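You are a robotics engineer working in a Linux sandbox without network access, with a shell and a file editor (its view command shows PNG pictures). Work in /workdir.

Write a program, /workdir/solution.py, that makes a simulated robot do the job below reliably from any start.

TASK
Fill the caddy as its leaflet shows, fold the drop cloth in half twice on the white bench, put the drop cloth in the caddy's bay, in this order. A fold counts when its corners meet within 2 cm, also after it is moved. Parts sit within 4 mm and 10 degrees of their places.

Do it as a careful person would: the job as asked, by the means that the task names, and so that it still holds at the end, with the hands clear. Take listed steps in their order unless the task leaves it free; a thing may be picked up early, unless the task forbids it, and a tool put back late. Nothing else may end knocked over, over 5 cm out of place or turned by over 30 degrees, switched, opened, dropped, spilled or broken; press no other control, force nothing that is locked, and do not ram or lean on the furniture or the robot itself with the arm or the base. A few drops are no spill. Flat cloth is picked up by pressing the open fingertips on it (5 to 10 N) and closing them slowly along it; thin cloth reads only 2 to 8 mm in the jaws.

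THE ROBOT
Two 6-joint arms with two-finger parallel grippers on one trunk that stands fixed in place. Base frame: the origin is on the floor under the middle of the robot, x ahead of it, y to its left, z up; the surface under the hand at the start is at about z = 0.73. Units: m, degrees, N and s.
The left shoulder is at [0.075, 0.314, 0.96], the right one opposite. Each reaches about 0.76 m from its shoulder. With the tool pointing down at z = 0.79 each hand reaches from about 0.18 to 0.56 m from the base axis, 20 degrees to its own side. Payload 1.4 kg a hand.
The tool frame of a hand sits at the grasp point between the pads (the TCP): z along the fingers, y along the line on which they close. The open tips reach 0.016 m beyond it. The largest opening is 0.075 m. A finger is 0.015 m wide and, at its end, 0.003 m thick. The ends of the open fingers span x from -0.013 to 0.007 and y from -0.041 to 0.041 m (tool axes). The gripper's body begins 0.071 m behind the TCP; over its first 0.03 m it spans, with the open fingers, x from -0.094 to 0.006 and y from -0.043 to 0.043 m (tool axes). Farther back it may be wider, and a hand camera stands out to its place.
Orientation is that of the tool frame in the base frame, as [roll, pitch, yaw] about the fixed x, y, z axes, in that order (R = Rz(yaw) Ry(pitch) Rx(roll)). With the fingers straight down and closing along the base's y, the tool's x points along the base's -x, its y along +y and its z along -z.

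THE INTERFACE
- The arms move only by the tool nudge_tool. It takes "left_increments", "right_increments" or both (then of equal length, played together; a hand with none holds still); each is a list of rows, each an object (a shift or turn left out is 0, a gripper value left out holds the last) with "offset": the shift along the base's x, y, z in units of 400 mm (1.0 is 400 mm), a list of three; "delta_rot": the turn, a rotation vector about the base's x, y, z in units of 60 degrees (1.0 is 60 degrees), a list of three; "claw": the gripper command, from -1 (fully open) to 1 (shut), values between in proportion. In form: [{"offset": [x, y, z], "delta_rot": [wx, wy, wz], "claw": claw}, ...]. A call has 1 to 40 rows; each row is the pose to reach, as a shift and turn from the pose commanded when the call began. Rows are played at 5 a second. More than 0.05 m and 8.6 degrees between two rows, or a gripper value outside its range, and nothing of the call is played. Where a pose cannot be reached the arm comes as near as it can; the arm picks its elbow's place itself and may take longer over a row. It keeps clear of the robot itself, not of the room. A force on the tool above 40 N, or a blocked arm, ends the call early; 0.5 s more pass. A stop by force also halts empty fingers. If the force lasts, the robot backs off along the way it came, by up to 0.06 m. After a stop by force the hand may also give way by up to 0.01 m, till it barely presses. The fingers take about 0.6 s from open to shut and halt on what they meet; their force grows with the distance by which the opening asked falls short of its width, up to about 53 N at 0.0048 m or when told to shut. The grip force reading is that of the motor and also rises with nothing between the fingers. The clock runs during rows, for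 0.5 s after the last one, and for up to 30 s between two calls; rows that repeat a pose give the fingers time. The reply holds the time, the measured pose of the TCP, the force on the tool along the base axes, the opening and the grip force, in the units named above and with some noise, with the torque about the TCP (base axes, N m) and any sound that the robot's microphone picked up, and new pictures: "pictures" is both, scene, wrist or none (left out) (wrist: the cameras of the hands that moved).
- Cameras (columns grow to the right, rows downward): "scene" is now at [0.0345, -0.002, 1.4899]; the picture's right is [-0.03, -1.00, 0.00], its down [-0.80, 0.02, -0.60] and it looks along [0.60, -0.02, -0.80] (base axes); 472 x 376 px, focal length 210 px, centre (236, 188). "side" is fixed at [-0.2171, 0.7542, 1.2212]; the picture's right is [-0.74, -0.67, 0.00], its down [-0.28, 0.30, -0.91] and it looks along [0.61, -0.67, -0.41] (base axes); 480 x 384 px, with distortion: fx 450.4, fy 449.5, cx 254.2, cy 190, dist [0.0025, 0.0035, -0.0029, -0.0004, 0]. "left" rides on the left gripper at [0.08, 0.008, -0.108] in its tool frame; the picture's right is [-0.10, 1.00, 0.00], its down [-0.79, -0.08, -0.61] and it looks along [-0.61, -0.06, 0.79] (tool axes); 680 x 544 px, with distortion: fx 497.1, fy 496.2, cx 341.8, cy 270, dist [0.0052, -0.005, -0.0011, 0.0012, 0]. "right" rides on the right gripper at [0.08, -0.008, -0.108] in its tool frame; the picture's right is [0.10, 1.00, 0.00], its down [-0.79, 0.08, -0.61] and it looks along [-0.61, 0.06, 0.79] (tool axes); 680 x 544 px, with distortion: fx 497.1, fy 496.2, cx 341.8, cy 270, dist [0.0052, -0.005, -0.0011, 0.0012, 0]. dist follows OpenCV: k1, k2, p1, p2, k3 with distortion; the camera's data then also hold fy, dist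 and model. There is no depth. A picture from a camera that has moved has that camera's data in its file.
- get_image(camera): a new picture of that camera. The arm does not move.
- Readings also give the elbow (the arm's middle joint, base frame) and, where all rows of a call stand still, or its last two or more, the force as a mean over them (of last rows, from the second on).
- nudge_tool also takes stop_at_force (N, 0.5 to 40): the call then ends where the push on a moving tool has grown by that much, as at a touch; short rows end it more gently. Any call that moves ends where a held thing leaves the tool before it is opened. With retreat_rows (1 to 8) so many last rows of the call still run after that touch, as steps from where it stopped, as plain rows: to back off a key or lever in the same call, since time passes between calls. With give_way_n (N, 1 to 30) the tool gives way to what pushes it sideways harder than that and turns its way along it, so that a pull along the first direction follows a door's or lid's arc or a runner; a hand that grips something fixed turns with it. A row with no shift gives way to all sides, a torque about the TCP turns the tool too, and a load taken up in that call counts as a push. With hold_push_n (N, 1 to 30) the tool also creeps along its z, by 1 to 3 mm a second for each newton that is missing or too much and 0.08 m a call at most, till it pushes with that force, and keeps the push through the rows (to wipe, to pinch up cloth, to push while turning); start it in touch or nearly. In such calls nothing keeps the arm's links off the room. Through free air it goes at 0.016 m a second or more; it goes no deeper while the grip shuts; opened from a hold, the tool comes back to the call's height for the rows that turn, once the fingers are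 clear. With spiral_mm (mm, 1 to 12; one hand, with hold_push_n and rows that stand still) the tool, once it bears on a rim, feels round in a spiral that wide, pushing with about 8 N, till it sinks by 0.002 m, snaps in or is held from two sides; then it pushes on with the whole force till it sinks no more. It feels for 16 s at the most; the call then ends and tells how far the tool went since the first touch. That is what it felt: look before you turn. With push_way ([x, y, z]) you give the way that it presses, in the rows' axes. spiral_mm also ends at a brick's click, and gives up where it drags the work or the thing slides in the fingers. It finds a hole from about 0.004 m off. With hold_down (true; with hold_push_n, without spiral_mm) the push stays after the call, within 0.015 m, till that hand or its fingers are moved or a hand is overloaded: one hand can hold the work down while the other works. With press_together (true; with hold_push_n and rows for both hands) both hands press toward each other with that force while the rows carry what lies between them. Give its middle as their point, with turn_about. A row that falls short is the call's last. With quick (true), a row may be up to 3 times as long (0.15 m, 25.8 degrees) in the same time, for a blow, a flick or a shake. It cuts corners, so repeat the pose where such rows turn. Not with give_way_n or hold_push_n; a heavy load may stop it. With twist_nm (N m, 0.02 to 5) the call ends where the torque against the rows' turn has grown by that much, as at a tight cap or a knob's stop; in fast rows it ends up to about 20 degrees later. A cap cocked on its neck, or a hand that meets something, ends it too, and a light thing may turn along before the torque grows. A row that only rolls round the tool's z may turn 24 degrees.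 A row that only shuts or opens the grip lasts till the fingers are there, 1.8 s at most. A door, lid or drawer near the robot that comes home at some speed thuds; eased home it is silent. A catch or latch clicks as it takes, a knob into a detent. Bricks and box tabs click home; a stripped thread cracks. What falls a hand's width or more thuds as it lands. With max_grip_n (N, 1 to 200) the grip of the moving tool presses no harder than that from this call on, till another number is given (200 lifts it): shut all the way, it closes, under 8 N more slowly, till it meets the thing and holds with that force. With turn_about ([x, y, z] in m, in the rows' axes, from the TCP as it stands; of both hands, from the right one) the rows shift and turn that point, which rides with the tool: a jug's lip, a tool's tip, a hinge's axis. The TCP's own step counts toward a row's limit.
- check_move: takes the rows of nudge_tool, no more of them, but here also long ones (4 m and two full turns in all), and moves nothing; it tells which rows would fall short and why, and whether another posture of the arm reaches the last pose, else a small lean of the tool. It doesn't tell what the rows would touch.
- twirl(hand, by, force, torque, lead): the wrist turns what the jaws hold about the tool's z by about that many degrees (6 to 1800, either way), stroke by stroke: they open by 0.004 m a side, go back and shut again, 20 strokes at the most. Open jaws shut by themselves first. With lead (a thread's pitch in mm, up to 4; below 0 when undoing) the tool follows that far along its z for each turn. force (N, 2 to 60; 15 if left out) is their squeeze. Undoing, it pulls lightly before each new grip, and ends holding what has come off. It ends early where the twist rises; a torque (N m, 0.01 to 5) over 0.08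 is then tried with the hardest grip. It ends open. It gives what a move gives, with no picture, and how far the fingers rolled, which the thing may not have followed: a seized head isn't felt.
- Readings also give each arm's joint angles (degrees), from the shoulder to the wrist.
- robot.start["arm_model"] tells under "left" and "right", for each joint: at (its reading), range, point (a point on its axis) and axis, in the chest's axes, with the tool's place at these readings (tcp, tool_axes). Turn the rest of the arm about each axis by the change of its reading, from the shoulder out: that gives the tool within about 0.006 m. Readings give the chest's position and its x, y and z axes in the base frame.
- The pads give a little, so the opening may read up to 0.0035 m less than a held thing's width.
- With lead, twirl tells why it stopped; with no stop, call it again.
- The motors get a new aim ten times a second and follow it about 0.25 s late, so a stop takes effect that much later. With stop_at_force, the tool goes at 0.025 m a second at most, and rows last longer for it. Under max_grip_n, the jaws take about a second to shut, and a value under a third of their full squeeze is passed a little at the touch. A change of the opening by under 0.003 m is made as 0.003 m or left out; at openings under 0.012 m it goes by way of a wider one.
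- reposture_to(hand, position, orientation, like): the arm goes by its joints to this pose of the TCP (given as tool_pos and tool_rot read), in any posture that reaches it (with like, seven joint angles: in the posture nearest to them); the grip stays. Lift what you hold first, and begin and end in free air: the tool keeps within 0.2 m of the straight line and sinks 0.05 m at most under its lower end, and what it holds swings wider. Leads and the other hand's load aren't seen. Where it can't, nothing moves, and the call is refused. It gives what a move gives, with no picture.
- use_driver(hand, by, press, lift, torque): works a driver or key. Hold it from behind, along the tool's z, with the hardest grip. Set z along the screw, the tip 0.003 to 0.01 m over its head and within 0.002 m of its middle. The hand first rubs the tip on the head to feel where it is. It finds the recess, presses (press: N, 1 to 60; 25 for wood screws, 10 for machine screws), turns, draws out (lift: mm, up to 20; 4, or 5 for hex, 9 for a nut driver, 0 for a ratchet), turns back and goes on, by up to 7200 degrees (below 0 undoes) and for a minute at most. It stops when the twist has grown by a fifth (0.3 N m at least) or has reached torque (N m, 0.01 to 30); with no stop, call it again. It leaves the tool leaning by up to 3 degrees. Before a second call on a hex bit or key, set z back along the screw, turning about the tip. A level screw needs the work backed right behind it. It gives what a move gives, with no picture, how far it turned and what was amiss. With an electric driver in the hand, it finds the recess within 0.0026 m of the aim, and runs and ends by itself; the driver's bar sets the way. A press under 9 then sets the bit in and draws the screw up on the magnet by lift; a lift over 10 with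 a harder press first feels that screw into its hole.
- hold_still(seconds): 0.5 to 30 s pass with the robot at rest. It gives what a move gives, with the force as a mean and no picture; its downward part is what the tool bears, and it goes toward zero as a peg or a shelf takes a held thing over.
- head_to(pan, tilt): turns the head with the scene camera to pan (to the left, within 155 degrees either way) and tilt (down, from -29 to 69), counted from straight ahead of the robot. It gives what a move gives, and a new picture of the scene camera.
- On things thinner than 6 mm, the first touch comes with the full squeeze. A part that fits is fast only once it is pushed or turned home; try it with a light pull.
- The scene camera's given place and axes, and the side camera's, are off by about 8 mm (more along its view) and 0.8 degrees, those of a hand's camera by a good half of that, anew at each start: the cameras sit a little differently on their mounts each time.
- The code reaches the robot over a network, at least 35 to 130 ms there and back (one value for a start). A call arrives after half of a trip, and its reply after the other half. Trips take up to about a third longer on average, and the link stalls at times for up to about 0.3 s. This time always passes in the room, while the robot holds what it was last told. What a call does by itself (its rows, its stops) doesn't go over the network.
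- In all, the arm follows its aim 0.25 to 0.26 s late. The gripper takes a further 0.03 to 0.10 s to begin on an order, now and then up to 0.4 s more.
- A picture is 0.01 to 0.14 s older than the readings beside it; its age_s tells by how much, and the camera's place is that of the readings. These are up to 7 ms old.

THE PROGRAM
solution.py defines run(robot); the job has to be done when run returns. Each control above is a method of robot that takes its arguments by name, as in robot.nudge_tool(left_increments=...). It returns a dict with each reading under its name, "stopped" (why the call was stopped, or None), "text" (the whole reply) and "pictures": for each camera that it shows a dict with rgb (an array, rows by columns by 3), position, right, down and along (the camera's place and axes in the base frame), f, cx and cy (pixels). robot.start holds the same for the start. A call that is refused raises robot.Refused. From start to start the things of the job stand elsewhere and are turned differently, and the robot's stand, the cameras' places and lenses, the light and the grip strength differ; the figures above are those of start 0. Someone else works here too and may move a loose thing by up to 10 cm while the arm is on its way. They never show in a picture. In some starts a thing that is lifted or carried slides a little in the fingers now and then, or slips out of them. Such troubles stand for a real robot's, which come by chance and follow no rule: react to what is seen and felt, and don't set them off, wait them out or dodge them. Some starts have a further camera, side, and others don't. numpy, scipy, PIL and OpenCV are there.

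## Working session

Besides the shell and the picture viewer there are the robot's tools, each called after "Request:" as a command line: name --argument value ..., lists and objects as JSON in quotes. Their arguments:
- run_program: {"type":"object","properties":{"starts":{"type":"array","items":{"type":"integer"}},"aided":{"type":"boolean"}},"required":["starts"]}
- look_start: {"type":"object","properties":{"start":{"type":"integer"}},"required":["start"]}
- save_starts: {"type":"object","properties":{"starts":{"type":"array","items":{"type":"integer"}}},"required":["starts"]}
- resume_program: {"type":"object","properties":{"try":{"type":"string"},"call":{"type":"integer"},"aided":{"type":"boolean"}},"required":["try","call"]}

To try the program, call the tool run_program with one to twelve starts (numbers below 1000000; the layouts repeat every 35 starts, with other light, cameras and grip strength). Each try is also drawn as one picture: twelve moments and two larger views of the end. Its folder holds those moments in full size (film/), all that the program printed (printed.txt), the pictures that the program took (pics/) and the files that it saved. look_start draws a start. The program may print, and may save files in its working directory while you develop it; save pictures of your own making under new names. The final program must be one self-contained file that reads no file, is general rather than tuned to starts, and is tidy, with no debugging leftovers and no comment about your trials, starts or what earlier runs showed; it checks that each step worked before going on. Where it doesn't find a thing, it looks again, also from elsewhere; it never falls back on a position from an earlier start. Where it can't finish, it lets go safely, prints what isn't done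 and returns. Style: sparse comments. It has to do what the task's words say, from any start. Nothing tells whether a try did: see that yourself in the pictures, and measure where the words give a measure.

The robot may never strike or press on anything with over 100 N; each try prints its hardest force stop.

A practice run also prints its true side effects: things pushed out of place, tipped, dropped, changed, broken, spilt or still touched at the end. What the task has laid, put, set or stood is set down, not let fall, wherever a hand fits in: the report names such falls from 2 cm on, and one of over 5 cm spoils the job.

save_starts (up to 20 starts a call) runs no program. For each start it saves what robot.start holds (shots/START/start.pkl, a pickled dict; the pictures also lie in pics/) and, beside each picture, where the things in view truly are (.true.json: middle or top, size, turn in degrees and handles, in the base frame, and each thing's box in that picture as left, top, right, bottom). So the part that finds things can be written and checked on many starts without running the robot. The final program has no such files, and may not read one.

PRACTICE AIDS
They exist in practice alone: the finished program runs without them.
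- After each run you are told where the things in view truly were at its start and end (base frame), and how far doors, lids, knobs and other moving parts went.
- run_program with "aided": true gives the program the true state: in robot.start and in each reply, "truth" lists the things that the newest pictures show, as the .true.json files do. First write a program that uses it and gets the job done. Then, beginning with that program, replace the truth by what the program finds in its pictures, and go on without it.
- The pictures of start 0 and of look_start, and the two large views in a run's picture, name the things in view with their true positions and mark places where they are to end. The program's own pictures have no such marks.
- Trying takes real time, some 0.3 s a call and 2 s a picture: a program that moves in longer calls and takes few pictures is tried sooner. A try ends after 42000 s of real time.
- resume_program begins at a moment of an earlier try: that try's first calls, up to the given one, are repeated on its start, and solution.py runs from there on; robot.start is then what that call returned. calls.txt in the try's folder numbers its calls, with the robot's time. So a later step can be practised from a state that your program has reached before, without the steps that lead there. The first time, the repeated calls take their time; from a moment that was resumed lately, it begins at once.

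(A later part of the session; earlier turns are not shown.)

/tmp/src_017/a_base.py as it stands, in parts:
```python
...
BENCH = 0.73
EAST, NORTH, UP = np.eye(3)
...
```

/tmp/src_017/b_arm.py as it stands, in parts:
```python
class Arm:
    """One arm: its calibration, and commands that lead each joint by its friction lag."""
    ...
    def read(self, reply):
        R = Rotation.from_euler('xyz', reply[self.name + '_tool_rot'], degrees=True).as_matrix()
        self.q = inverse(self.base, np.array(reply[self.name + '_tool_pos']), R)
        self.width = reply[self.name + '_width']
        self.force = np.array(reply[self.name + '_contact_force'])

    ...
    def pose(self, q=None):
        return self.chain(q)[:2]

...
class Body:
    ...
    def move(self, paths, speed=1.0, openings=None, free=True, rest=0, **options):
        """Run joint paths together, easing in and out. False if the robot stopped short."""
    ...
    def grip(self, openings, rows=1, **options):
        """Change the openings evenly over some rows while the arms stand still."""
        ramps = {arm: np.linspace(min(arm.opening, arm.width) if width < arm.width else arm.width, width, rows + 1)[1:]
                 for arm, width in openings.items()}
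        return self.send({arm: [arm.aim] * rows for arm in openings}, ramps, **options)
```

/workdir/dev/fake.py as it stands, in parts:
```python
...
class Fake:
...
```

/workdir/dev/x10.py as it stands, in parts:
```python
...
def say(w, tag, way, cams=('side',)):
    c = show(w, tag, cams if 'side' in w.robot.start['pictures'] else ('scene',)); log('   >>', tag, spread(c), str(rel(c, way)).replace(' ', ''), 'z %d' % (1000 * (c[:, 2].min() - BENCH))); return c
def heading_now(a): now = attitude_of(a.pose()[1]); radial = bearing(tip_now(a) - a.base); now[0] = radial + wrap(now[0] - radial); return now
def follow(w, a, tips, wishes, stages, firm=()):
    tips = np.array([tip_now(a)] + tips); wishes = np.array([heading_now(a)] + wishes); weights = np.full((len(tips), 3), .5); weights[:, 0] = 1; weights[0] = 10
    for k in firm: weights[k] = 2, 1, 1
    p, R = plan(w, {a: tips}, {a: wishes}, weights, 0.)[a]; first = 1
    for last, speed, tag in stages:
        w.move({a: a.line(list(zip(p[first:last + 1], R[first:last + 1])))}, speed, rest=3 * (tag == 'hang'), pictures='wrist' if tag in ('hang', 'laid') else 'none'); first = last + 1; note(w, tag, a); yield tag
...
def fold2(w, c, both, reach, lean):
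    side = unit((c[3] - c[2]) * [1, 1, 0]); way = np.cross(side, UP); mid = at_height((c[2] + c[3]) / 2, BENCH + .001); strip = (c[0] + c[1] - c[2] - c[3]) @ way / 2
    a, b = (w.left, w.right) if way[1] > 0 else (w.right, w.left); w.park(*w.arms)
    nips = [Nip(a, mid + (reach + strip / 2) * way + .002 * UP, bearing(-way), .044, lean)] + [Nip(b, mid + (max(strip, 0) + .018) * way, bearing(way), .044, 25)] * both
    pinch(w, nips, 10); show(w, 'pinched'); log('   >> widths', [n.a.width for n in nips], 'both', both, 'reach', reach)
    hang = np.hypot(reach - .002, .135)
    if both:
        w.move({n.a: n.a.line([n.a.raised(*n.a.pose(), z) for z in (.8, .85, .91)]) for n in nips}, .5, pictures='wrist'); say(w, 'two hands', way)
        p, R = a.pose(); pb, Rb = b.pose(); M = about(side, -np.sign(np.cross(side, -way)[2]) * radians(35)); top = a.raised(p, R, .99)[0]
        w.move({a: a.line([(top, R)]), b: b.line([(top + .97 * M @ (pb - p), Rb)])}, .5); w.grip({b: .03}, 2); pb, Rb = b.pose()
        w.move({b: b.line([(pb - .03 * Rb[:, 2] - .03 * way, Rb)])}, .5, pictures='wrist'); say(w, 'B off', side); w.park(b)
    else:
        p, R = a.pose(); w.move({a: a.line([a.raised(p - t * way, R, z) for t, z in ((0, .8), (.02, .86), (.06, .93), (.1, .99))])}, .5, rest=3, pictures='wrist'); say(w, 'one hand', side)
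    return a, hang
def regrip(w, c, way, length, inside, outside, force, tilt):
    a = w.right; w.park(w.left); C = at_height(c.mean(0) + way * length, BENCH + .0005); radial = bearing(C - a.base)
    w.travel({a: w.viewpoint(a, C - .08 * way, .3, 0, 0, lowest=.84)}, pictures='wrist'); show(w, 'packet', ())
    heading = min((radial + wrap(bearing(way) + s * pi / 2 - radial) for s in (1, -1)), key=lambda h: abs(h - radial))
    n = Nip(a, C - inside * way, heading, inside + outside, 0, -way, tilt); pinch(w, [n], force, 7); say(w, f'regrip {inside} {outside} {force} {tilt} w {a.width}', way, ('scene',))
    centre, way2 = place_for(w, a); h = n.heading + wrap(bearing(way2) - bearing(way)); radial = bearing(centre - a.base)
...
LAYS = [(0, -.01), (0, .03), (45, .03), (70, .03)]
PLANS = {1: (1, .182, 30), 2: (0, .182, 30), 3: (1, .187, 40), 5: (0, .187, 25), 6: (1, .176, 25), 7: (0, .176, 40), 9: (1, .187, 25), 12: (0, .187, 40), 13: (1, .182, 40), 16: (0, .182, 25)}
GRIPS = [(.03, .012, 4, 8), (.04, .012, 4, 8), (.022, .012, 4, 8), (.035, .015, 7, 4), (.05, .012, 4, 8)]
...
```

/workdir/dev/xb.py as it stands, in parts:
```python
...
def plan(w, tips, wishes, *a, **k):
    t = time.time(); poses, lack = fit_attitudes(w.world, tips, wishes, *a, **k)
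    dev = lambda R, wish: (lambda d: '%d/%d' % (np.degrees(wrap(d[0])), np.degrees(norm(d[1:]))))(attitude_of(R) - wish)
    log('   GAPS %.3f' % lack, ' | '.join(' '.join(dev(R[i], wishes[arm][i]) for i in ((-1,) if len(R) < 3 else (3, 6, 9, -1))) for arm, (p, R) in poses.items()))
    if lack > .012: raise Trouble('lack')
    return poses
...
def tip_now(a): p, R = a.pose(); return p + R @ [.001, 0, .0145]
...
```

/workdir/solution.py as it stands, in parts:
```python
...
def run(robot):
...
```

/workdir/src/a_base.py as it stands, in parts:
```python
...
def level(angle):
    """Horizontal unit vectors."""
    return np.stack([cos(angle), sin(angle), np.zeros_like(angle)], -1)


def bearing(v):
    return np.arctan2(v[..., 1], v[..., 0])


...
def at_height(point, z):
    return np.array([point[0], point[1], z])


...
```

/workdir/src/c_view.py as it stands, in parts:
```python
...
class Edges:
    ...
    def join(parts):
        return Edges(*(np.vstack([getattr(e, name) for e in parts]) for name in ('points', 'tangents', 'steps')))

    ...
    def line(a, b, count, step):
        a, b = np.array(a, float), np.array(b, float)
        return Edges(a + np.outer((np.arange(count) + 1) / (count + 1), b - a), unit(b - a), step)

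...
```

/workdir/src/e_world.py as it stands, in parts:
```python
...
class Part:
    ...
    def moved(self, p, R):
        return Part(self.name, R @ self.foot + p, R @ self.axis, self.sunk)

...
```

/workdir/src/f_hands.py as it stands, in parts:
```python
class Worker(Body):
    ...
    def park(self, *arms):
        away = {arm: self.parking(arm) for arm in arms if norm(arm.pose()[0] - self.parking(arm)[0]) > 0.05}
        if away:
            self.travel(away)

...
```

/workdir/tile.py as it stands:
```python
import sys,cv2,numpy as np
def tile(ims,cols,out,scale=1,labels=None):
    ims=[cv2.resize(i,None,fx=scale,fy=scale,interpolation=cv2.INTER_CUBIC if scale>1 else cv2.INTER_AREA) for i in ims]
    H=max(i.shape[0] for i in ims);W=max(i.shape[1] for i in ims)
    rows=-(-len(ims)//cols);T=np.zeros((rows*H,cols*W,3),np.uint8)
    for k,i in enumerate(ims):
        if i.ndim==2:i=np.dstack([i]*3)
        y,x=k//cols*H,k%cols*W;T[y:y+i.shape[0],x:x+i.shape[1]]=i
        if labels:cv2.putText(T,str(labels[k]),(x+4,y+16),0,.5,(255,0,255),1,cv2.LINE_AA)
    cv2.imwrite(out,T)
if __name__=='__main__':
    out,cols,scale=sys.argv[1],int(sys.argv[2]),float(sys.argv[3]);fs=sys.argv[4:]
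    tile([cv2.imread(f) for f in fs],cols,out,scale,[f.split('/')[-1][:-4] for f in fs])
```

```bash
cd /workdir; cat > dev/dryc.py <<'E'
# dry run of a cloth driver with an ideal robot: dryc.py driver start...
exec(open('/workdir/dev/lib.py').read());exec(open('/workdir/dev/fake.py').read());exec(open('/workdir/dev/rec.py').read())
class Recorder:
    def __new__(c,r):return r
exec(open(f'/workdir/dev/{sys.argv[1]}.py').read())
Arm.learn=lambda *a:None
def log(*a):
    s=' '.join(map(str,a))
    if os.environ.get('V') or any(k in s for k in ('Trac','real','lean got')) or ('GAPS' in s and 'GAPS 0.000' not in s):print(s[-400:] if 'Trac' in s else s[:150])
def note(*a):pass
for START in map(int,sys.argv[2:]):
    print('--',START);run(Fake(START))
E
OMP_NUM_THREADS=1 timeout 550 python dev/dryc.py x10 1 2 3 5 6 > /tmp/a.txt 2>&1 & OMP_NUM_THREADS=1 timeout 550 python dev/dryc.py x10 7 9 12 13 16 > /tmp/b.txt 2>&1; wait; cat /tmp/a.txt /tmp/b.txt | sed 's/K moved.*//' | tr -s ' ' | tr '\n' ';' | sed 's/--/\n--/g'
```

```text
-- 1;Traceback (most recent call last):; File "<string>", line 58, in run; File "<string>", line 40, in fold2; File "/workdir/src/b_arm.py", line 84, in line; return self.checked(np.vstack(path)); ~~~~~~~~~~~~^^^^^^^^^^^^^^^^^; File "/workdir/src/b_arm.py", line 93, in checked; raise Trouble(f'the {self.name} hand cannot reach');Trouble: the left hand cannot reach;;ERR;real 2 sim 64;
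-- 2;Traceback (most recent call last):; File "<string>", line 58, in run; File "<string>", line 43, in fold2; File "/workdir/src/b_arm.py", line 84, in line; return self.checked(np.vstack(path)); ~~~~~~~~~~~~^^^^^^^^^^^^^^^^^; File "/workdir/src/b_arm.py", line 93, in checked; raise Trouble(f'the {self.name} hand cannot reach');Trouble: the left hand cannot reach;;ERR;real 2 sim 62;
-- 3; GAPS 0.001 -2/8 0/2 0/1 0/0 | 0/4 -13/15 -10/8 -5/33; GAPS 0.001 -4/7 | 0/0;Traceback (most recent call last):; File "<string>", line 58, in run; File "<string>", line 40, in fold2; File "/workdir/src/b_arm.py", line 84, in line; return self.checked(np.vstack(path)); ~~~~~~~~~~~~^^^^^^^^^^^^^^^^^; File "/workdir/src/b_arm.py", line 93, in checked; raise Trouble(f'the {self.name} hand cannot reach');Trouble: the left hand cannot reach;;ERR;real 3 sim 64;
-- 5; GAPS 0.001 1/3 14/15 10/10 5/29 | 2/5 0/1 0/0 0/0; GAPS 0.003 14/23 11/29 6/9 1/5; >> lean got 6 ; >> lean got 44 ; >> lean got 57 ; >> lean got 21 ; >> lean got 21 ;real 5 sim 171;
-- 6; GAPS 0.005 -1/5 0/2 0/1 0/0 | 0/3 -11/12 -8/8 -3/35;Traceback (most recent call last):; File "<string>", line 58, in run; File "<string>", line 40, in fold2; File "/workdir/src/b_arm.py", line 84, in line; return self.checked(np.vstack(path)); ~~~~~~~~~~~~^^^^^^^^^^^^^^^^^; File "/workdir/src/b_arm.py", line 93, in checked; raise Trouble(f'the {self.name} hand cannot reach');Trouble: the left hand cannot reach;;ERR;real 2 sim 64;
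-- 7; GAPS 0.003 -13/22 -7/29 -4/9 -1/4; >> lean got 5 ; >> lean got 44 ; >> lean got 58 ; >> lean got 19 ; >> lean got 22 ;real 10 sim 186;
-- 9;Traceback (most recent call last):; File "<string>", line 58, in run; File "<string>", line 40, in fold2; File "/workdir/src/b_arm.py", line 84, in line; return self.checked(np.vstack(path)); ~~~~~~~~~~~~^^^^^^^^^^^^^^^^^; File "/workdir/src/b_arm.py", line 93, in checked; raise Trouble(f'the {self.name} hand cannot reach');Trouble: the left hand cannot reach;;ERR;real 3 sim 63;
-- 12; GAPS 0.001 0/0 0/0 0/0 0/0 | 0/5 -14/15 -12/11 -6/36;Traceback (most recent call last):; File "<string>", line 58, in run; File "<string>", line 43, in fold2; File "/workdir/src/b_arm.py", line 84, in line; return self.checked(np.vstack(path)); ~~~~~~~~~~~~^^^^^^^^^^^^^^^^^; File "/workdir/src/b_arm.py", line 93, in checked; raise Trouble(f'the {self.name} hand cannot reach');Trouble: the left hand cannot reach;;ERR;real 3 sim 62;
-- 13; GAPS 0.001 1/3 16/15 10/11 5/21 | 1/4 0/1 0/0 0/0;Traceback (most recent call last):; File "<string>", line 58, in run; File "<string>", line 40, in fold2; File "/workdir/src/b_arm.py", line 84, in line; return self.checked(np.vstack(path)); ~~~~~~~~~~~~^^^^^^^^^^^^^^^^^; File "/workdir/src/b_arm.py", line 93, in checked; raise Trouble(f'the {self.name} hand cannot reach');Trouble: the right hand cannot reach;;ERR;real 7 sim 64;
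-- 16; GAPS 0.001 10/6 | 0/0; GAPS 0.001 0/0 0/0 -1/0 -6/5 | 0/5 -14/15 -11/11 -5/34; GAPS 0.003 -12/21 -14/27 -5/9 -1/4; >> lean got 5 ; >> lean got 44 ; >> lean got 57 ; GAPS 0.001 -6/27 5/10 1/3 0/2; >> lean got 20 ; >> lean got 22 ;real 6 sim 182;
```

```bash
cd /workdir; python - <<'E'
s=open('dev/x10.py').read()
i=s.index("    if both:\n"); j=s.index("    return a, hang\n")
s=s[:i]+'''    if both:
        A, B = tip_now(a), tip_now(b); d = norm(A - B); shift = .04 * level(bearing(a.base - A)); up = lambda p, z: at_height(p, BENCH + z)
        tips = {a: [A, up(A, .06), up(A, .12), up(A, .17), up(A + shift / 2, .22), up(A + shift, .26)]}
        tips[b] = [t - .99 * d * (way * cos(k) + UP * sin(k)) for t, k in zip(tips[a], (0, 0, 0, 0, .3, .6))]; tips[b][0] = B; weights = np.full((6, 3), .5); weights[0] = 10
        poses = plan(w, {h: np.array(t) for h, t in tips.items()}, {h: np.array([heading_now(h)] * 6) for h in tips}, weights, 0.)
        for lo, hi, tag in ((1, 4, 'two hands'), (4, 6, 'tilted')):
            w.move({h: h.line(list(zip(p[lo:hi], R[lo:hi]))) for h, (p, R) in poses.items()}, .5, pictures='wrist'); say(w, tag, side)
        w.grip({b: .03}, 2); pb, Rb = b.pose()
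        w.move({b: b.line([(pb - .03 * Rb[:, 2] - .03 * way, Rb)])}, .5, pictures='wrist'); say(w, 'B off', side); w.park(b)
    else:
        A = tip_now(a)
        for tag in follow(w, a, [at_height(A - t * way, BENCH + z) for t, z in ((0, .06), (.02, .12), (.05, .19), (.08, .255))], [heading_now(a)] * 4, ((2, .5, 'laid'), (4, .5, 'hang'))): say(w, 'one hand', side)
'''+s[j:]
open('dev/x10.py','w').write(s)
E
OMP_NUM_THREADS=1 timeout 550 python dev/dryc.py x10 1 2 3 5 6 > /tmp/a.txt 2>&1 & OMP_NUM_THREADS=1 timeout 550 python dev/dryc.py x10 7 9 12 13 16 > /tmp/b.txt 2>&1; wait; cat /tmp/a.txt /tmp/b.txt | sed 's/K moved.*//' | tr -s ' ' | tr '\n' ';' | sed 's/--/\n--/g; s/>> lean got//g'
```

```text
-- 1;Traceback (most recent call last):; File "<string>", line 63, in run; File "<string>", line 41, in fold2; File "<string>", line 15, in plan; File "<string>", line 15, in <genexpr>; File "<string>", line 15, in <genexpr>;IndexError: index 6 is out of bounds for axis 0 with size 6;;ERR;real 2 sim 62;
-- 2;Traceback (most recent call last):; File "<string>", line 63, in run; File "<string>", line 48, in fold2; File "<string>", line 10, in follow; File "<string>", line 15, in plan; File "<string>", line 15, in <genexpr>; File "<string>", line 15, in <genexpr>;IndexError: index 6 is out of bounds for axis 0 with size 5;;ERR;real 2 sim 62;
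-- 3; GAPS 0.001 -2/8 0/2 0/1 0/0 | 0/4 -13/15 -10/8 -5/33; GAPS 0.001 -4/7 | 0/0;Traceback (most recent call last):; File "<string>", line 63, in run; File "<string>", line 41, in fold2; File "<string>", line 15, in plan; File "<string>", line 15, in <genexpr>; File "<string>", line 15, in <genexpr>;IndexError: index 6 is out of bounds for axis 0 with size 6;;ERR;real 4 sim 61;
-- 5; GAPS 0.001 1/3 14/15 10/10 5/29 | 2/5 0/1 0/0 0/0;Traceback (most recent call last):; File "<string>", line 63, in run; File "<string>", line 48, in fold2; File "<string>", line 10, in follow; File "<string>", line 15, in plan; File "<string>", line 15, in <genexpr>; File "<string>", line 15, in <genexpr>;IndexError: index 6 is out of bounds for axis 0 with size 5;;ERR;real 2 sim 62;
-- 6; GAPS 0.005 -1/5 0/2 0/1 0/0 | 0/3 -11/12 -8/8 -3/35;Traceback (most recent call last):; File "<string>", line 63, in run; File "<string>", line 41, in fold2; File "<string>", line 15, in plan; File "<string>", line 15, in <genexpr>; File "<string>", line 15, in <genexpr>;IndexError: index 6 is out of bounds for axis 0 with size 6;;ERR;real 3 sim 61;
-- 7;Traceback (most recent call last):; File "<string>", line 63, in run; File "<string>", line 48, in fold2; File "<string>", line 10, in follow; File "<string>", line 15, in plan; File "<string>", line 15, in <genexpr>; File "<string>", line 15, in <genexpr>;IndexError: index 6 is out of bounds for axis 0 with size 5;;ERR;real 3 sim 63;
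-- 9;Traceback (most recent call last):; File "<string>", line 63, in run; File "<string>", line 41, in fold2; File "<string>", line 15, in plan; File "<string>", line 15, in <genexpr>; File "<string>", line 15, in <genexpr>;IndexError: index 6 is out of bounds for axis 0 with size 6;;ERR;real 3 sim 60;
-- 12; GAPS 0.001 0/0 0/0 0/0 0/0 | 0/5 -14/15 -12/11 -6/36;Traceback (most recent call last):; File "<string>", line 63, in run; File "<string>", line 48, in fold2; File "<string>", line 10, in follow; File "<string>", line 15, in plan; File "<string>", line 15, in <genexpr>; File "<string>", line 15, in <genexpr>;IndexError: index 6 is out of bounds for axis 0 with size 5;;ERR;real 3 sim 62;
-- 13; GAPS 0.001 1/3 16/15 10/11 5/21 | 1/4 0/1 0/0 0/0;Traceback (most recent call last):; File "<string>", line 63, in run; File "<string>", line 41, in fold2; File "<string>", line 15, in plan; File "<string>", line 15, in <genexpr>; File "<string>", line 15, in <genexpr>;IndexError: index 6 is out of bounds for axis 0 with size 6;;ERR;real 9 sim 62;
-- 16; GAPS 0.001 10/6 | 0/0; GAPS 0.001 0/0 0/0 -1/0 -6/5 | 0/5 -14/15 -11/11 -5/34;Traceback (most recent call last):; File "<string>", line 63, in run; File "<string>", line 48, in fold2; File "<string>", line 10, in follow; File "<string>", line 15, in plan; File "<string>", line 15, in <genexpr>; File "<string>", line 15, in <genexpr>;IndexError: index 6 is out of bounds for axis 0 with size 5;;ERR;real 4 sim 61;
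```

```bash
cd /workdir; sed -i 's/((-1,) if len(R) < 3 else (3, 6, 9, -1))/((-1,) if len(R) < 10 else (3, 6, 9, -1))/' dev/xb.py
cat > dev/dc.sh <<'E'
#!/bin/bash
# dc.sh driver : dry run of a cloth driver on ten starts
cd /workdir; export OMP_NUM_THREADS=1
timeout 550 python dev/dryc.py $1 ${A:-1 2 3 5 6} > /tmp/a.txt 2>&1 & timeout 550 python dev/dryc.py $1 ${B:-7 9 12 13 16} > /tmp/b.txt 2>&1; wait
cat /tmp/a.txt /tmp/b.txt | sed 's/K moved.*//' | grep -v "GAPS 0.00[0-3]" | grep -v '^ *File\|^ *[~^]\|^Trace\|^$' | tr -s ' ' | tr '\n' ';' | sed 's/--/\n--/g; s/>> lean got//g'
E
chmod +x dev/dc.sh; dev/dc.sh x10
```

```text
-- 1;  2 ;  6 ;  44 ;  58 ;  21 ;  22 ;real 8 sim 203;
-- 2;  5 ;  46 ;  61 ;  20 ;  21 ;real 6 sim 184;
-- 3; GAPS 0.006 -5/21 | 0/0;  5 ;  3 ;  44 ;  60 ;  19 ;  21 ;real 7 sim 202;
-- 5;  6 ;  44 ;  57 ;  21 ;  21 ;real 3 sim 170;
-- 6; GAPS 0.005 -1/5 0/2 0/1 0/0 | 0/3 -11/12 -8/8 -3/35;  4 ;  6 ;  45 ;  60 ;  20 ;  21 ;real 5 sim 200;
-- 7;  6 ;  44 ;  58 ;  19 ;  22 ;real 7 sim 186;
-- 9;  0 ;  1 ;  24 ; GAPS 0.017 5/4 12/9 11/18 42/48;Trouble: lack;ERR;real 7 sim 121;
-- 12;  5 ;  44 ;  57 ;  18 ;  21 ;real 6 sim 185;
-- 13;  0 ;  2 ;  44 ;  59 ;  23 ;  24 ;real 9 sim 192;
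-- 16;  5 ;  44 ;  57 ;  20 ;  22 ;real 8 sim 182;
```

```bash
cd /workdir; sed -i 's/ 6: (1, .176, 25)/ 8: (1, .176, 25)/; s/ 9: (1, .187, 25)/ 15: (1, .187, 25)/' dev/x10.py; A="8" B="15" dev/dc.sh x10; cat > mk.sh <<'E'
#!/bin/bash
# mk.sh driver : src + dev harness + experiment driver -> solution.py
cat /workdir/src/*.py /workdir/dev/rec.py /workdir/dev/$1.py > /workdir/solution.py && python -m py_compile /workdir/solution.py
E
./mk.sh x10
```

```text
-- 8;  0 ;  5 ;  42 ;  54 ;  21 ;  21 ;real 6 sim 187;
-- 15;  0 ;  6 ;  44 ;  57 ;  21 ;  21 ;real 6 sim 202;
```

Request:
run_program --starts '[1,2,3,5,7,8,12,13,15,16]' --aided true

```text
start 1: the program ran to its end; ended at 185 s after 85 calls; force stops 0; side effects: none; picture: runs/018_start1/film.png
truly, at the start (base frame, m): paint caddy middle [0.388, -0.405, 0.748], turned -81.0 degrees; red paint pot middle [0.282, 0.275, 0.764], turned -7.0 degrees; yellow paint pot middle [0.55, 0.272, 0.745], turned 87.0 degrees; green paint pot middle [0.23, 0.196, 0.764], turned 110.0 degrees; blue paint pot middle [0.359, 0.35, 0.752], turned -53.0 degrees; black paint pot middle [0.302, 0.342, 0.752], turned 129.0 degrees; stencil brush middle [0.475, 0.298, 0.791], turned -90.0 degrees; stencil brush middle [0.475, 0.246, 0.791], turned -90.0 degrees; stencil brush middle [0.475, 0.194, 0.791], turned -90.0 degrees; drop cloth middle [0.395, -0.02, 0.731], its own corners [[0.195, 0.127, 0.731], [0.197, -0.168, 0.731], [0.593, -0.166, 0.731], [0.593, 0.125, 0.731]], 99% lying open; white bench top [0.495, -0.27, 0.73], turned -90.0 degrees; caddy's bay top [0.442, -0.397, 0.736], turned -81.0 degrees; brown project board middle [0.37, 0.245, 0.745], turned -90.0 degrees; paint caddy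 leaflet middle [0.714, -0.039, 0.863], turned -90.0 degrees
truly, at the end (base frame, m): paint caddy middle [0.388, -0.405, 0.748], turned -81.0 degrees; red paint pot middle [0.282, 0.275, 0.764], turned -7.0 degrees; yellow paint pot middle [0.55, 0.272, 0.745], turned 87.0 degrees; green paint pot middle [0.23, 0.196, 0.764], turned 110.0 degrees; blue paint pot middle [0.359, 0.35, 0.752], turned -53.0 degrees; black paint pot middle [0.302, 0.342, 0.752], turned 129.0 degrees; stencil brush middle [0.475, 0.298, 0.791], turned -90.0 degrees; stencil brush middle [0.475, 0.246, 0.791], turned -90.0 degrees; stencil brush middle [0.475, 0.194, 0.791], turned -90.0 degrees; drop cloth middle [0.425, 0.003, 0.737], its own corners [[0.478, -0.068, 0.731], [0.463, -0.107, 0.735], [0.494, -0.095, 0.737], [0.489, -0.098, 0.732]], 27% lying open; white bench top [0.495, -0.27, 0.73], turned -90.0 degrees; caddy's bay top [0.442, -0.397, 0.736], turned -81.0 degrees; paint caddy leaflet middle [0.714, -0.039, 0.863], turned -90.0 degrees; brown project board middle [0.37, 0.245, 0.745], turned -90.0 degrees
ERR

start 2: the program ran to its end; ended at 149 s after 71 calls; force stops 0; side effects: none; picture: runs/018_start2/film.png
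truly, at the start (base frame, m): paint caddy middle [0.532, -0.352, 0.748], turned -73.0 degrees; red paint pot middle [0.638, 0.333, 0.745], turned 95.0 degrees; yellow paint pot middle [0.51, 0.31, 0.764], turned 71.0 degrees; green paint pot middle [0.354, 0.388, 0.745], turned 7.0 degrees; blue paint pot middle [0.295, 0.261, 0.752], turned -104.0 degrees; white paint pot middle [0.542, 0.205, 0.752], turned -159.0 degrees; black paint pot middle [0.552, 0.422, 0.752], turned 22.0 degrees; stencil brush middle [0.557, 0.351, 0.791], turned -84.0 degrees; stencil brush middle [0.563, 0.3, 0.791], turned -84.0 degrees; stencil brush middle [0.568, 0.248, 0.791], turned -84.0 degrees; drop cloth middle [0.445, 0.03, 0.731], its own corners [[0.245, 0.177, 0.731], [0.247, -0.118, 0.731], [0.643, -0.116, 0.731], [0.643, 0.175, 0.731]], 99% lying open; white bench top [0.545, -0.22, 0.73], turned -90.0 degrees; caddy's bay top [0.585, -0.336, 0.736], turned -73.0 degrees; brown project board middle [0.459, 0.288, 0.745], turned -84.0 degrees
truly, at the end (base frame, m): paint caddy middle [0.532, -0.352, 0.748], turned -73.0 degrees; red paint pot middle [0.638, 0.333, 0.745], turned 95.0 degrees; yellow paint pot middle [0.51, 0.31, 0.764], turned 71.0 degrees; green paint pot middle [0.354, 0.388, 0.745], turned 7.0 degrees; blue paint pot middle [0.295, 0.261, 0.752], turned -104.0 degrees; white paint pot middle [0.542, 0.205, 0.752], turned -159.0 degrees; black paint pot middle [0.552, 0.422, 0.752], turned 22.0 degrees; stencil brush middle [0.557, 0.351, 0.791], turned -84.0 degrees; stencil brush middle [0.563, 0.3, 0.791], turned -84.0 degrees; stencil brush middle [0.568, 0.248, 0.791], turned -84.0 degrees; drop cloth middle [0.408, 0.0, 0.739], its own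 corners [[0.443, -0.082, 0.731], [0.426, -0.114, 0.738], [0.45, -0.112, 0.734], [0.445, -0.109, 0.732]], 24% lying open; white bench top [0.545, -0.22, 0.73], turned -90.0 degrees; paint caddy leaflet middle [0.76, 0.082, 0.863], turned -90.0 degrees; brown project board middle [0.459, 0.288, 0.745], turned -84.0 degrees
ERR

start 3: the program ran to its end; ended at 185 s after 82 calls; force stops 1, the hardest at 40 N; side effects: none; picture: runs/018_start3/film.png
truly, at the start (base frame, m): paint caddy middle [0.483, -0.323, 0.748], turned 82.0 degrees; red paint pot middle [0.518, 0.361, 0.752], turned 51.0 degrees; yellow paint pot middle [0.646, 0.196, 0.752], turned -145.0 degrees; green paint pot middle [0.62, 0.272, 0.752], turned 55.0 degrees; blue paint pot middle [0.488, 0.179, 0.764], turned -91.0 degrees; white paint pot middle [0.393, 0.356, 0.745], turned 176.0 degrees; black paint pot middle [0.305, 0.362, 0.752], turned -56.0 degrees; stencil brush middle [0.543, 0.273, 0.791], turned -94.0 degrees; stencil brush middle [0.539, 0.221, 0.791], turned -94.0 degrees; stencil brush middle [0.535, 0.169, 0.791], turned -94.0 degrees; drop cloth middle [0.495, -0.02, 0.731], its own corners [[0.295, 0.127, 0.731], [0.297, -0.168, 0.731], [0.693, -0.166, 0.731], [0.693, 0.125, 0.731]], 99% lying open; white bench top [0.595, -0.27, 0.73], turned -90.0 degrees; caddy's bay top [0.428, -0.316, 0.736], turned 82.0 degrees; brown project board middle [0.434, 0.229, 0.745], turned -94.0 degrees
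truly, at the end (base frame, m): paint caddy middle [0.483, -0.323, 0.748], turned 82.0 degrees; red paint pot middle [0.518, 0.361, 0.752], turned 51.0 degrees; yellow paint pot middle [0.646, 0.196, 0.752], turned -145.0 degrees; green paint pot middle [0.62, 0.272, 0.752], turned 55.0 degrees; blue paint pot middle [0.488, 0.179, 0.764], turned -91.0 degrees; white paint pot middle [0.393, 0.356, 0.745], turned 176.0 degrees; black paint pot middle [0.305, 0.362, 0.752], turned -56.0 degrees; stencil brush middle [0.543, 0.273, 0.791], turned -94.0 degrees; stencil brush middle [0.539, 0.221, 0.791], turned -94.0 degrees; stencil brush middle [0.535, 0.169, 0.791], turned -94.0 degrees; drop cloth middle [0.428, -0.019, 0.739], its own corners [[0.468, -0.068, 0.731], [0.46, -0.125, 0.738], [0.499, -0.112, 0.734], [0.495, -0.089, 0.731]], 27% lying open; white bench top [0.595, -0.27, 0.73], turned -90.0 degrees; brown project board middle [0.434, 0.229, 0.745], turned -94.0 degrees; paint caddy leaflet middle [0.819, 0.039, 0.863], turned -90.0 degrees
ERR

start 5: the program ran to its end; ended at 148 s after 70 calls; force stops 0; side effects: none; picture: runs/018_start5/film.png
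truly, at the start (base frame, m): paint caddy middle [0.509, -0.343, 0.748], turned 167.0 degrees; red paint pot middle [0.387, 0.524, 0.752], turned 116.0 degrees; yellow paint pot middle [0.31, 0.499, 0.752], turned -164.0 degrees; green paint pot middle [0.612, 0.471, 0.745], turned -72.0 degrees; blue paint pot middle [0.448, 0.435, 0.764], turned 38.0 degrees; white paint pot middle [0.331, 0.28, 0.753], turned -127.0 degrees; black paint pot middle [0.325, 0.405, 0.764], turned 84.0 degrees; stencil brush middle [0.535, 0.432, 0.791], turned -87.0 degrees; stencil brush middle [0.538, 0.38, 0.791], turned -87.0 degrees; stencil brush middle [0.541, 0.328, 0.791], turned -87.0 degrees; drop cloth middle [0.445, 0.13, 0.731], its own corners [[0.245, 0.277, 0.731], [0.247, -0.018, 0.731], [0.643, -0.016, 0.731], [0.643, 0.275, 0.731]], 99% lying open; white bench top [0.545, -0.12, 0.73], turned -90.0 degrees; brown project board middle [0.433, 0.375, 0.745], turned -87.0 degrees
truly, at the end (base frame, m): paint caddy middle [0.509, -0.343, 0.748], turned 167.0 degrees; red paint pot middle [0.387, 0.524, 0.752], turned 116.0 degrees; yellow paint pot middle [0.31, 0.499, 0.752], turned -164.0 degrees; green paint pot middle [0.612, 0.471, 0.745], turned -72.0 degrees; blue paint pot middle [0.448, 0.435, 0.764], turned 38.0 degrees; white paint pot middle [0.393, 0.282, 0.752], turned -54.0 degrees; black paint pot middle [0.325, 0.405, 0.764], turned 84.0 degrees; stencil brush middle [0.535, 0.432, 0.791], turned -87.0 degrees; stencil brush middle [0.538, 0.38, 0.791], turned -87.0 degrees; stencil brush middle [0.541, 0.328, 0.791], turned -87.0 degrees; drop cloth middle [0.398, 0.005, 0.736], its own corners [[0.464, 0.098, 0.733], [0.42, 0.092, 0.731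], [0.454, 0.103, 0.731], [0.457, 0.107, 0.731]], 26% lying open; white bench top [0.545, -0.12, 0.73], turned -90.0 degrees; caddy's bay top [0.497, -0.396, 0.736], turned 167.0 degrees; paint caddy leaflet middle [0.765, 0.169, 0.863], turned -90.0 degrees; brown project board middle [0.433, 0.375, 0.745], turned -87.0 degrees
ERR

start 7: the program ran to its end; ended at 151 s after 73 calls; force stops 0; side effects: none; picture: runs/018_start7/film.png
truly, at the start (base frame, m): paint caddy middle [0.419, -0.316, 0.748], turned -94.0 degrees; red paint pot middle [0.333, 0.286, 0.764], turned 71.0 degrees; yellow paint pot middle [0.566, 0.276, 0.752], turned 147.0 degrees; green paint pot middle [0.38, 0.372, 0.752], turned 52.0 degrees; blue paint pot middle [0.483, 0.399, 0.752], turned -45.0 degrees; white paint pot middle [0.235, 0.415, 0.752], turned -143.0 degrees; black paint pot middle [0.268, 0.224, 0.764], turned -127.0 degrees; stencil brush middle [0.469, 0.334, 0.791], turned -85.0 degrees; stencil brush middle [0.474, 0.283, 0.791], turned -85.0 degrees; stencil brush middle [0.479, 0.231, 0.791], turned -85.0 degrees; drop cloth middle [0.431, 0.046, 0.732], its own corners [[0.24, 0.199, 0.75], [0.226, -0.092, 0.731], [0.623, -0.109, 0.731], [0.635, 0.181, 0.731]], 100% lying open; white bench top [0.545, -0.22, 0.73], turned -90.0 degrees; caddy's bay top [0.474, -0.319, 0.736], turned -94.0 degrees; brown project board middle [0.369, 0.273, 0.745], turned -85.0 degrees
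truly, at the end (base frame, m): paint caddy middle [0.419, -0.316, 0.748], turned -94.0 degrees; red paint pot middle [0.333, 0.286, 0.764], turned 71.0 degrees; yellow paint pot middle [0.566, 0.276, 0.752], turned 147.0 degrees; green paint pot middle [0.38, 0.372, 0.752], turned 52.0 degrees; blue paint pot middle [0.483, 0.399, 0.752], turned -45.0 degrees; white paint pot middle [0.235, 0.415, 0.752], turned -143.0 degrees; black paint pot middle [0.268, 0.224, 0.764], turned -127.0 degrees; stencil brush middle [0.469, 0.334, 0.791], turned -85.0 degrees; stencil brush middle [0.474, 0.283, 0.791], turned -85.0 degrees; stencil brush middle [0.479, 0.231, 0.791], turned -85.0 degrees; drop cloth middle [0.431, -0.006, 0.738], its own corners [[0.465, -0.086, 0.734], [0.488, -0.101, 0.75], [0.497, -0.103, 0.744], [0.474, -0.094, 0.731]], 25% lying open; white bench top [0.545, -0.22, 0.73], turned -90.0 degrees; paint caddy leaflet middle [0.763, 0.074, 0.863], turned -93.0 degrees; brown project board middle [0.369, 0.273, 0.745], turned -85.0 degrees
ERR

start 8: the program ran to its end; ended at 166 s after 80 calls; force stops 0; side effects: none; picture: runs/018_start8/film.png
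truly, at the start (base frame, m): paint caddy middle [0.437, -0.273, 0.748], turned -94.0 degrees; red paint pot middle [0.31, 0.425, 0.752], turned -180.0 degrees; yellow paint pot middle [0.407, 0.43, 0.752], turned 80.0 degrees; green paint pot middle [0.593, 0.278, 0.745], turned -83.0 degrees; blue paint pot middle [0.293, 0.256, 0.764], turned 173.0 degrees; white paint pot middle [0.55, 0.4, 0.752], turned -136.0 degrees; black paint pot middle [0.21, 0.289, 0.752], turned -1.0 degrees; stencil brush middle [0.515, 0.341, 0.791], turned -84.0 degrees; stencil brush middle [0.521, 0.29, 0.791], turned -84.0 degrees; stencil brush middle [0.526, 0.238, 0.791], turned -84.0 degrees; drop cloth middle [0.445, 0.049, 0.731], its own corners [[0.236, 0.182, 0.731], [0.257, -0.112, 0.731], [0.653, -0.083, 0.731], [0.632, 0.206, 0.731]], 100% lying open; caddy's bay top [0.492, -0.277, 0.736], turned -94.0 degrees; brown project board middle [0.416, 0.279, 0.745], turned -84.0 degrees
truly, at the end (base frame, m): paint caddy middle [0.437, -0.273, 0.748], turned -94.0 degrees; red paint pot middle [0.31, 0.425, 0.752], turned -180.0 degrees; yellow paint pot middle [0.407, 0.43, 0.752], turned 80.0 degrees; green paint pot middle [0.593, 0.278, 0.745], turned -83.0 degrees; blue paint pot middle [0.293, 0.256, 0.764], turned 173.0 degrees; white paint pot middle [0.55, 0.4, 0.752], turned -136.0 degrees; black paint pot middle [0.21, 0.289, 0.752], turned -1.0 degrees; stencil brush middle [0.515, 0.341, 0.791], turned -84.0 degrees; stencil brush middle [0.521, 0.29, 0.791], turned -84.0 degrees; stencil brush middle [0.526, 0.238, 0.791], turned -84.0 degrees; drop cloth middle [0.434, -0.004, 0.736], its own corners [[0.482, 0.098, 0.733], [0.476, 0.067, 0.732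], [0.495, 0.095, 0.731], [0.494, 0.096, 0.732]], 26% lying open; white bench top [0.545, -0.22, 0.73], turned -90.0 degrees; caddy's bay top [0.492, -0.277, 0.736], turned -94.0 degrees; paint caddy leaflet middle [0.773, 0.022, 0.863], turned -89.0 degrees; brown project board middle [0.416, 0.279, 0.745], turned -84.0 degrees
ERR

start 12: the program ran to its end; ended at 151 s after 74 calls; force stops 0; side effects: none; picture: runs/018_start12/film.png
truly, at the start (base frame, m): paint caddy middle [0.463, -0.342, 0.748], turned -95.0 degrees; red paint pot middle [0.3, 0.4, 0.752], turned 131.0 degrees; yellow paint pot middle [0.246, 0.281, 0.764], turned 99.0 degrees; green paint pot middle [0.268, 0.222, 0.764], turned -112.0 degrees; blue paint pot middle [0.575, 0.367, 0.752], turned 54.0 degrees; white paint pot middle [0.485, 0.413, 0.752], turned -81.0 degrees; black paint pot middle [0.553, 0.236, 0.752], turned -104.0 degrees; stencil brush middle [0.487, 0.341, 0.791], turned -87.0 degrees; stencil brush middle [0.49, 0.289, 0.791], turned -87.0 degrees; stencil brush middle [0.493, 0.237, 0.791], turned -87.0 degrees; drop cloth middle [0.445, 0.03, 0.731], its own corners [[0.245, 0.177, 0.731], [0.247, -0.118, 0.731], [0.643, -0.116, 0.731], [0.643, 0.175, 0.731]], 99% lying open; white bench top [0.545, -0.22, 0.73], turned -90.0 degrees; caddy's bay top [0.518, -0.347, 0.736], turned -95.0 degrees; brown project board middle [0.385, 0.283, 0.745], turned -87.0 degrees
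truly, at the end (base frame, m): paint caddy middle [0.463, -0.342, 0.748], turned -95.0 degrees; red paint pot middle [0.3, 0.4, 0.752], turned 131.0 degrees; yellow paint pot middle [0.246, 0.281, 0.764], turned 99.0 degrees; green paint pot middle [0.268, 0.222, 0.764], turned -112.0 degrees; blue paint pot middle [0.575, 0.367, 0.752], turned 54.0 degrees; white paint pot middle [0.485, 0.413, 0.752], turned -81.0 degrees; black paint pot middle [0.553, 0.236, 0.752], turned -104.0 degrees; stencil brush middle [0.487, 0.341, 0.791], turned -87.0 degrees; stencil brush middle [0.49, 0.289, 0.791], turned -87.0 degrees; stencil brush middle [0.493, 0.237, 0.791], turned -87.0 degrees; drop cloth middle [0.416, 0.006, 0.735], its own corners [[0.467, -0.069, 0.731], [0.455, -0.104, 0.738], [0.482, -0.094, 0.738], [0.48, -0.093, 0.734]], 27% lying open; white bench top [0.545, -0.22, 0.73], turned -90.0 degrees; paint caddy leaflet middle [0.771, 0.034, 0.863], turned -90.0 degrees; brown project board middle [0.385, 0.283, 0.745], turned -87.0 degrees
ERR

start 13: the program ran to its end; ended at 169 s after 82 calls; force stops 0; side effects: none; picture: runs/018_start13/film.png
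truly, at the start (base frame, m): paint caddy middle [0.467, -0.285, 0.748], turned -172.0 degrees; red paint pot middle [0.314, 0.478, 0.752], turned 119.0 degrees; yellow paint pot middle [0.387, 0.371, 0.764], turned -169.0 degrees; green paint pot middle [0.574, 0.453, 0.752], turned -55.0 degrees; blue paint pot middle [0.566, 0.374, 0.752], turned -176.0 degrees; white paint pot middle [0.475, 0.53, 0.752], turned -91.0 degrees; black paint pot middle [0.427, 0.317, 0.764], turned -116.0 degrees; stencil brush middle [0.486, 0.424, 0.791], turned -94.0 degrees; stencil brush middle [0.483, 0.372, 0.791], turned -94.0 degrees; stencil brush middle [0.479, 0.32, 0.791], turned -94.0 degrees; drop cloth middle [0.445, 0.13, 0.731], its own corners [[0.245, 0.277, 0.731], [0.247, -0.018, 0.731], [0.643, -0.016, 0.731], [0.643, 0.275, 0.731]], 99% lying open; white bench top [0.545, -0.12, 0.73], turned -90.0 degrees; caddy's bay top [0.474, -0.34, 0.736], turned -172.0 degrees; brown project board middle [0.378, 0.38, 0.745], turned -94.0 degrees
truly, at the end (base frame, m): paint caddy middle [0.467, -0.285, 0.748], turned -172.0 degrees; red paint pot middle [0.314, 0.478, 0.752], turned 119.0 degrees; yellow paint pot middle [0.387, 0.371, 0.764], turned -169.0 degrees; green paint pot middle [0.574, 0.453, 0.752], turned -55.0 degrees; blue paint pot middle [0.566, 0.374, 0.752], turned -176.0 degrees; white paint pot middle [0.475, 0.53, 0.752], turned -91.0 degrees; black paint pot middle [0.427, 0.317, 0.764], turned -116.0 degrees; stencil brush middle [0.486, 0.424, 0.791], turned -94.0 degrees; stencil brush middle [0.483, 0.372, 0.791], turned -94.0 degrees; stencil brush middle [0.479, 0.32, 0.791], turned -94.0 degrees; drop cloth middle [0.446, 0.057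, 0.746], its own corners [[0.504, 0.147, 0.731], [0.473, 0.076, 0.731], [0.544, 0.122, 0.731], [0.502, 0.169, 0.731]], 27% lying open; white bench top [0.545, -0.12, 0.73], turned -90.0 degrees; caddy's bay top [0.474, -0.34, 0.736], turned -172.0 degrees; paint caddy leaflet middle [0.769, 0.144, 0.863], turned -89.0 degrees; brown project board middle [0.378, 0.38, 0.745], turned -94.0 degrees
ERR

start 15: the program ran to its end; ended at 183 s after 85 calls; force stops 0; side effects: none; picture: runs/018_start15/film.png
truly, at the start (base frame, m): paint caddy middle [0.398, -0.405, 0.748], turned 14.0 degrees; red paint pot middle [0.582, 0.341, 0.745], turned 93.0 degrees; yellow paint pot middle [0.458, 0.252, 0.764], turned 102.0 degrees; green paint pot middle [0.354, 0.42, 0.752], turned -46.0 degrees; blue paint pot middle [0.591, 0.286, 0.752], turned 74.0 degrees; white paint pot middle [0.467, 0.431, 0.752], turned -70.0 degrees; black paint pot middle [0.412, 0.223, 0.764], turned -72.0 degrees; stencil brush middle [0.497, 0.347, 0.791], turned -85.0 degrees; stencil brush middle [0.502, 0.295, 0.791], turned -85.0 degrees; stencil brush middle [0.506, 0.243, 0.791], turned -85.0 degrees; drop cloth middle [0.445, 0.03, 0.731], its own corners [[0.245, 0.177, 0.731], [0.247, -0.118, 0.731], [0.643, -0.116, 0.731], [0.643, 0.175, 0.731]], 99% lying open; white bench top [0.545, -0.22, 0.73], turned -90.0 degrees; caddy's bay top [0.385, -0.351, 0.736], turned 14.0 degrees; brown project board middle [0.397, 0.286, 0.745], turned -85.0 degrees
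truly, at the end (base frame, m): paint caddy middle [0.398, -0.405, 0.748], turned 14.0 degrees; red paint pot middle [0.582, 0.341, 0.745], turned 93.0 degrees; yellow paint pot middle [0.458, 0.252, 0.764], turned 102.0 degrees; green paint pot middle [0.354, 0.42, 0.752], turned -46.0 degrees; blue paint pot middle [0.591, 0.286, 0.752], turned 74.0 degrees; white paint pot middle [0.467, 0.431, 0.752], turned -70.0 degrees; black paint pot middle [0.412, 0.223, 0.764], turned -72.0 degrees; stencil brush middle [0.497, 0.347, 0.791], turned -85.0 degrees; stencil brush middle [0.502, 0.295, 0.791], turned -85.0 degrees; stencil brush middle [0.506, 0.243, 0.791], turned -85.0 degrees; drop cloth middle [0.405, 0.013, 0.738], its own corners [[0.465, -0.043, 0.731], [0.453, -0.087, 0.736], [0.475, -0.085, 0.737], [0.475, -0.085, 0.732]], 26% lying open; white bench top [0.545, -0.22, 0.73], turned -90.0 degrees; caddy's bay top [0.385, -0.351, 0.736], turned 14.0 degrees; paint caddy leaflet middle [0.76, 0.026, 0.863], turned -87.0 degrees; brown project board middle [0.397, 0.286, 0.745], turned -85.0 degrees
ERR

start 16: the program ran to its end; ended at 162 s after 74 calls; force stops 0; side effects: none; picture: runs/018_start16/film.png
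truly, at the start (base frame, m): paint caddy middle [0.483, -0.393, 0.748], turned 79.0 degrees; red paint pot middle [0.581, 0.352, 0.752], turned 19.0 degrees; yellow paint pot middle [0.272, 0.334, 0.752], turned 32.0 degrees; green paint pot middle [0.412, 0.368, 0.752], turned 144.0 degrees; blue paint pot middle [0.596, 0.193, 0.752], turned -18.0 degrees; white paint pot middle [0.401, 0.254, 0.764], turned 37.0 degrees; black paint pot middle [0.237, 0.202, 0.764], turned -17.0 degrees; stencil brush middle [0.474, 0.279, 0.791], turned -95.0 degrees; stencil brush middle [0.47, 0.227, 0.791], turned -95.0 degrees; stencil brush middle [0.466, 0.176, 0.791], turned -95.0 degrees; drop cloth middle [0.445, -0.02, 0.731], its own corners [[0.245, 0.127, 0.731], [0.247, -0.168, 0.731], [0.643, -0.166, 0.731], [0.643, 0.125, 0.731]], 99% lying open; white bench top [0.545, -0.27, 0.73], turned -90.0 degrees; caddy's bay top [0.429, -0.383, 0.736], turned 79.0 degrees; brown project board middle [0.365, 0.236, 0.745], turned -95.0 degrees
truly, at the end (base frame, m): paint caddy middle [0.483, -0.393, 0.748], turned 79.0 degrees; red paint pot middle [0.581, 0.352, 0.752], turned 19.0 degrees; yellow paint pot middle [0.272, 0.334, 0.752], turned 32.0 degrees; green paint pot middle [0.412, 0.368, 0.752], turned 144.0 degrees; blue paint pot middle [0.596, 0.193, 0.752], turned -18.0 degrees; white paint pot middle [0.401, 0.254, 0.764], turned 37.0 degrees; black paint pot middle [0.237, 0.202, 0.764], turned -17.0 degrees; stencil brush middle [0.474, 0.279, 0.791], turned -95.0 degrees; stencil brush middle [0.47, 0.227, 0.791], turned -95.0 degrees; stencil brush middle [0.466, 0.176, 0.791], turned -95.0 degrees; drop cloth middle [0.405, -0.005, 0.736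], its own corners [[0.459, -0.05, 0.731], [0.426, -0.122, 0.733], [0.472, -0.107, 0.735], [0.472, -0.076, 0.731]], 27% lying open; white bench top [0.545, -0.27, 0.73], turned -90.0 degrees; caddy's bay top [0.429, -0.383, 0.736], turned 79.0 degrees; paint caddy leaflet middle [0.765, 0.046, 0.863], turned -85.0 degrees; brown project board middle [0.365, 0.236, 0.745], turned -95.0 degrees
ERR
```

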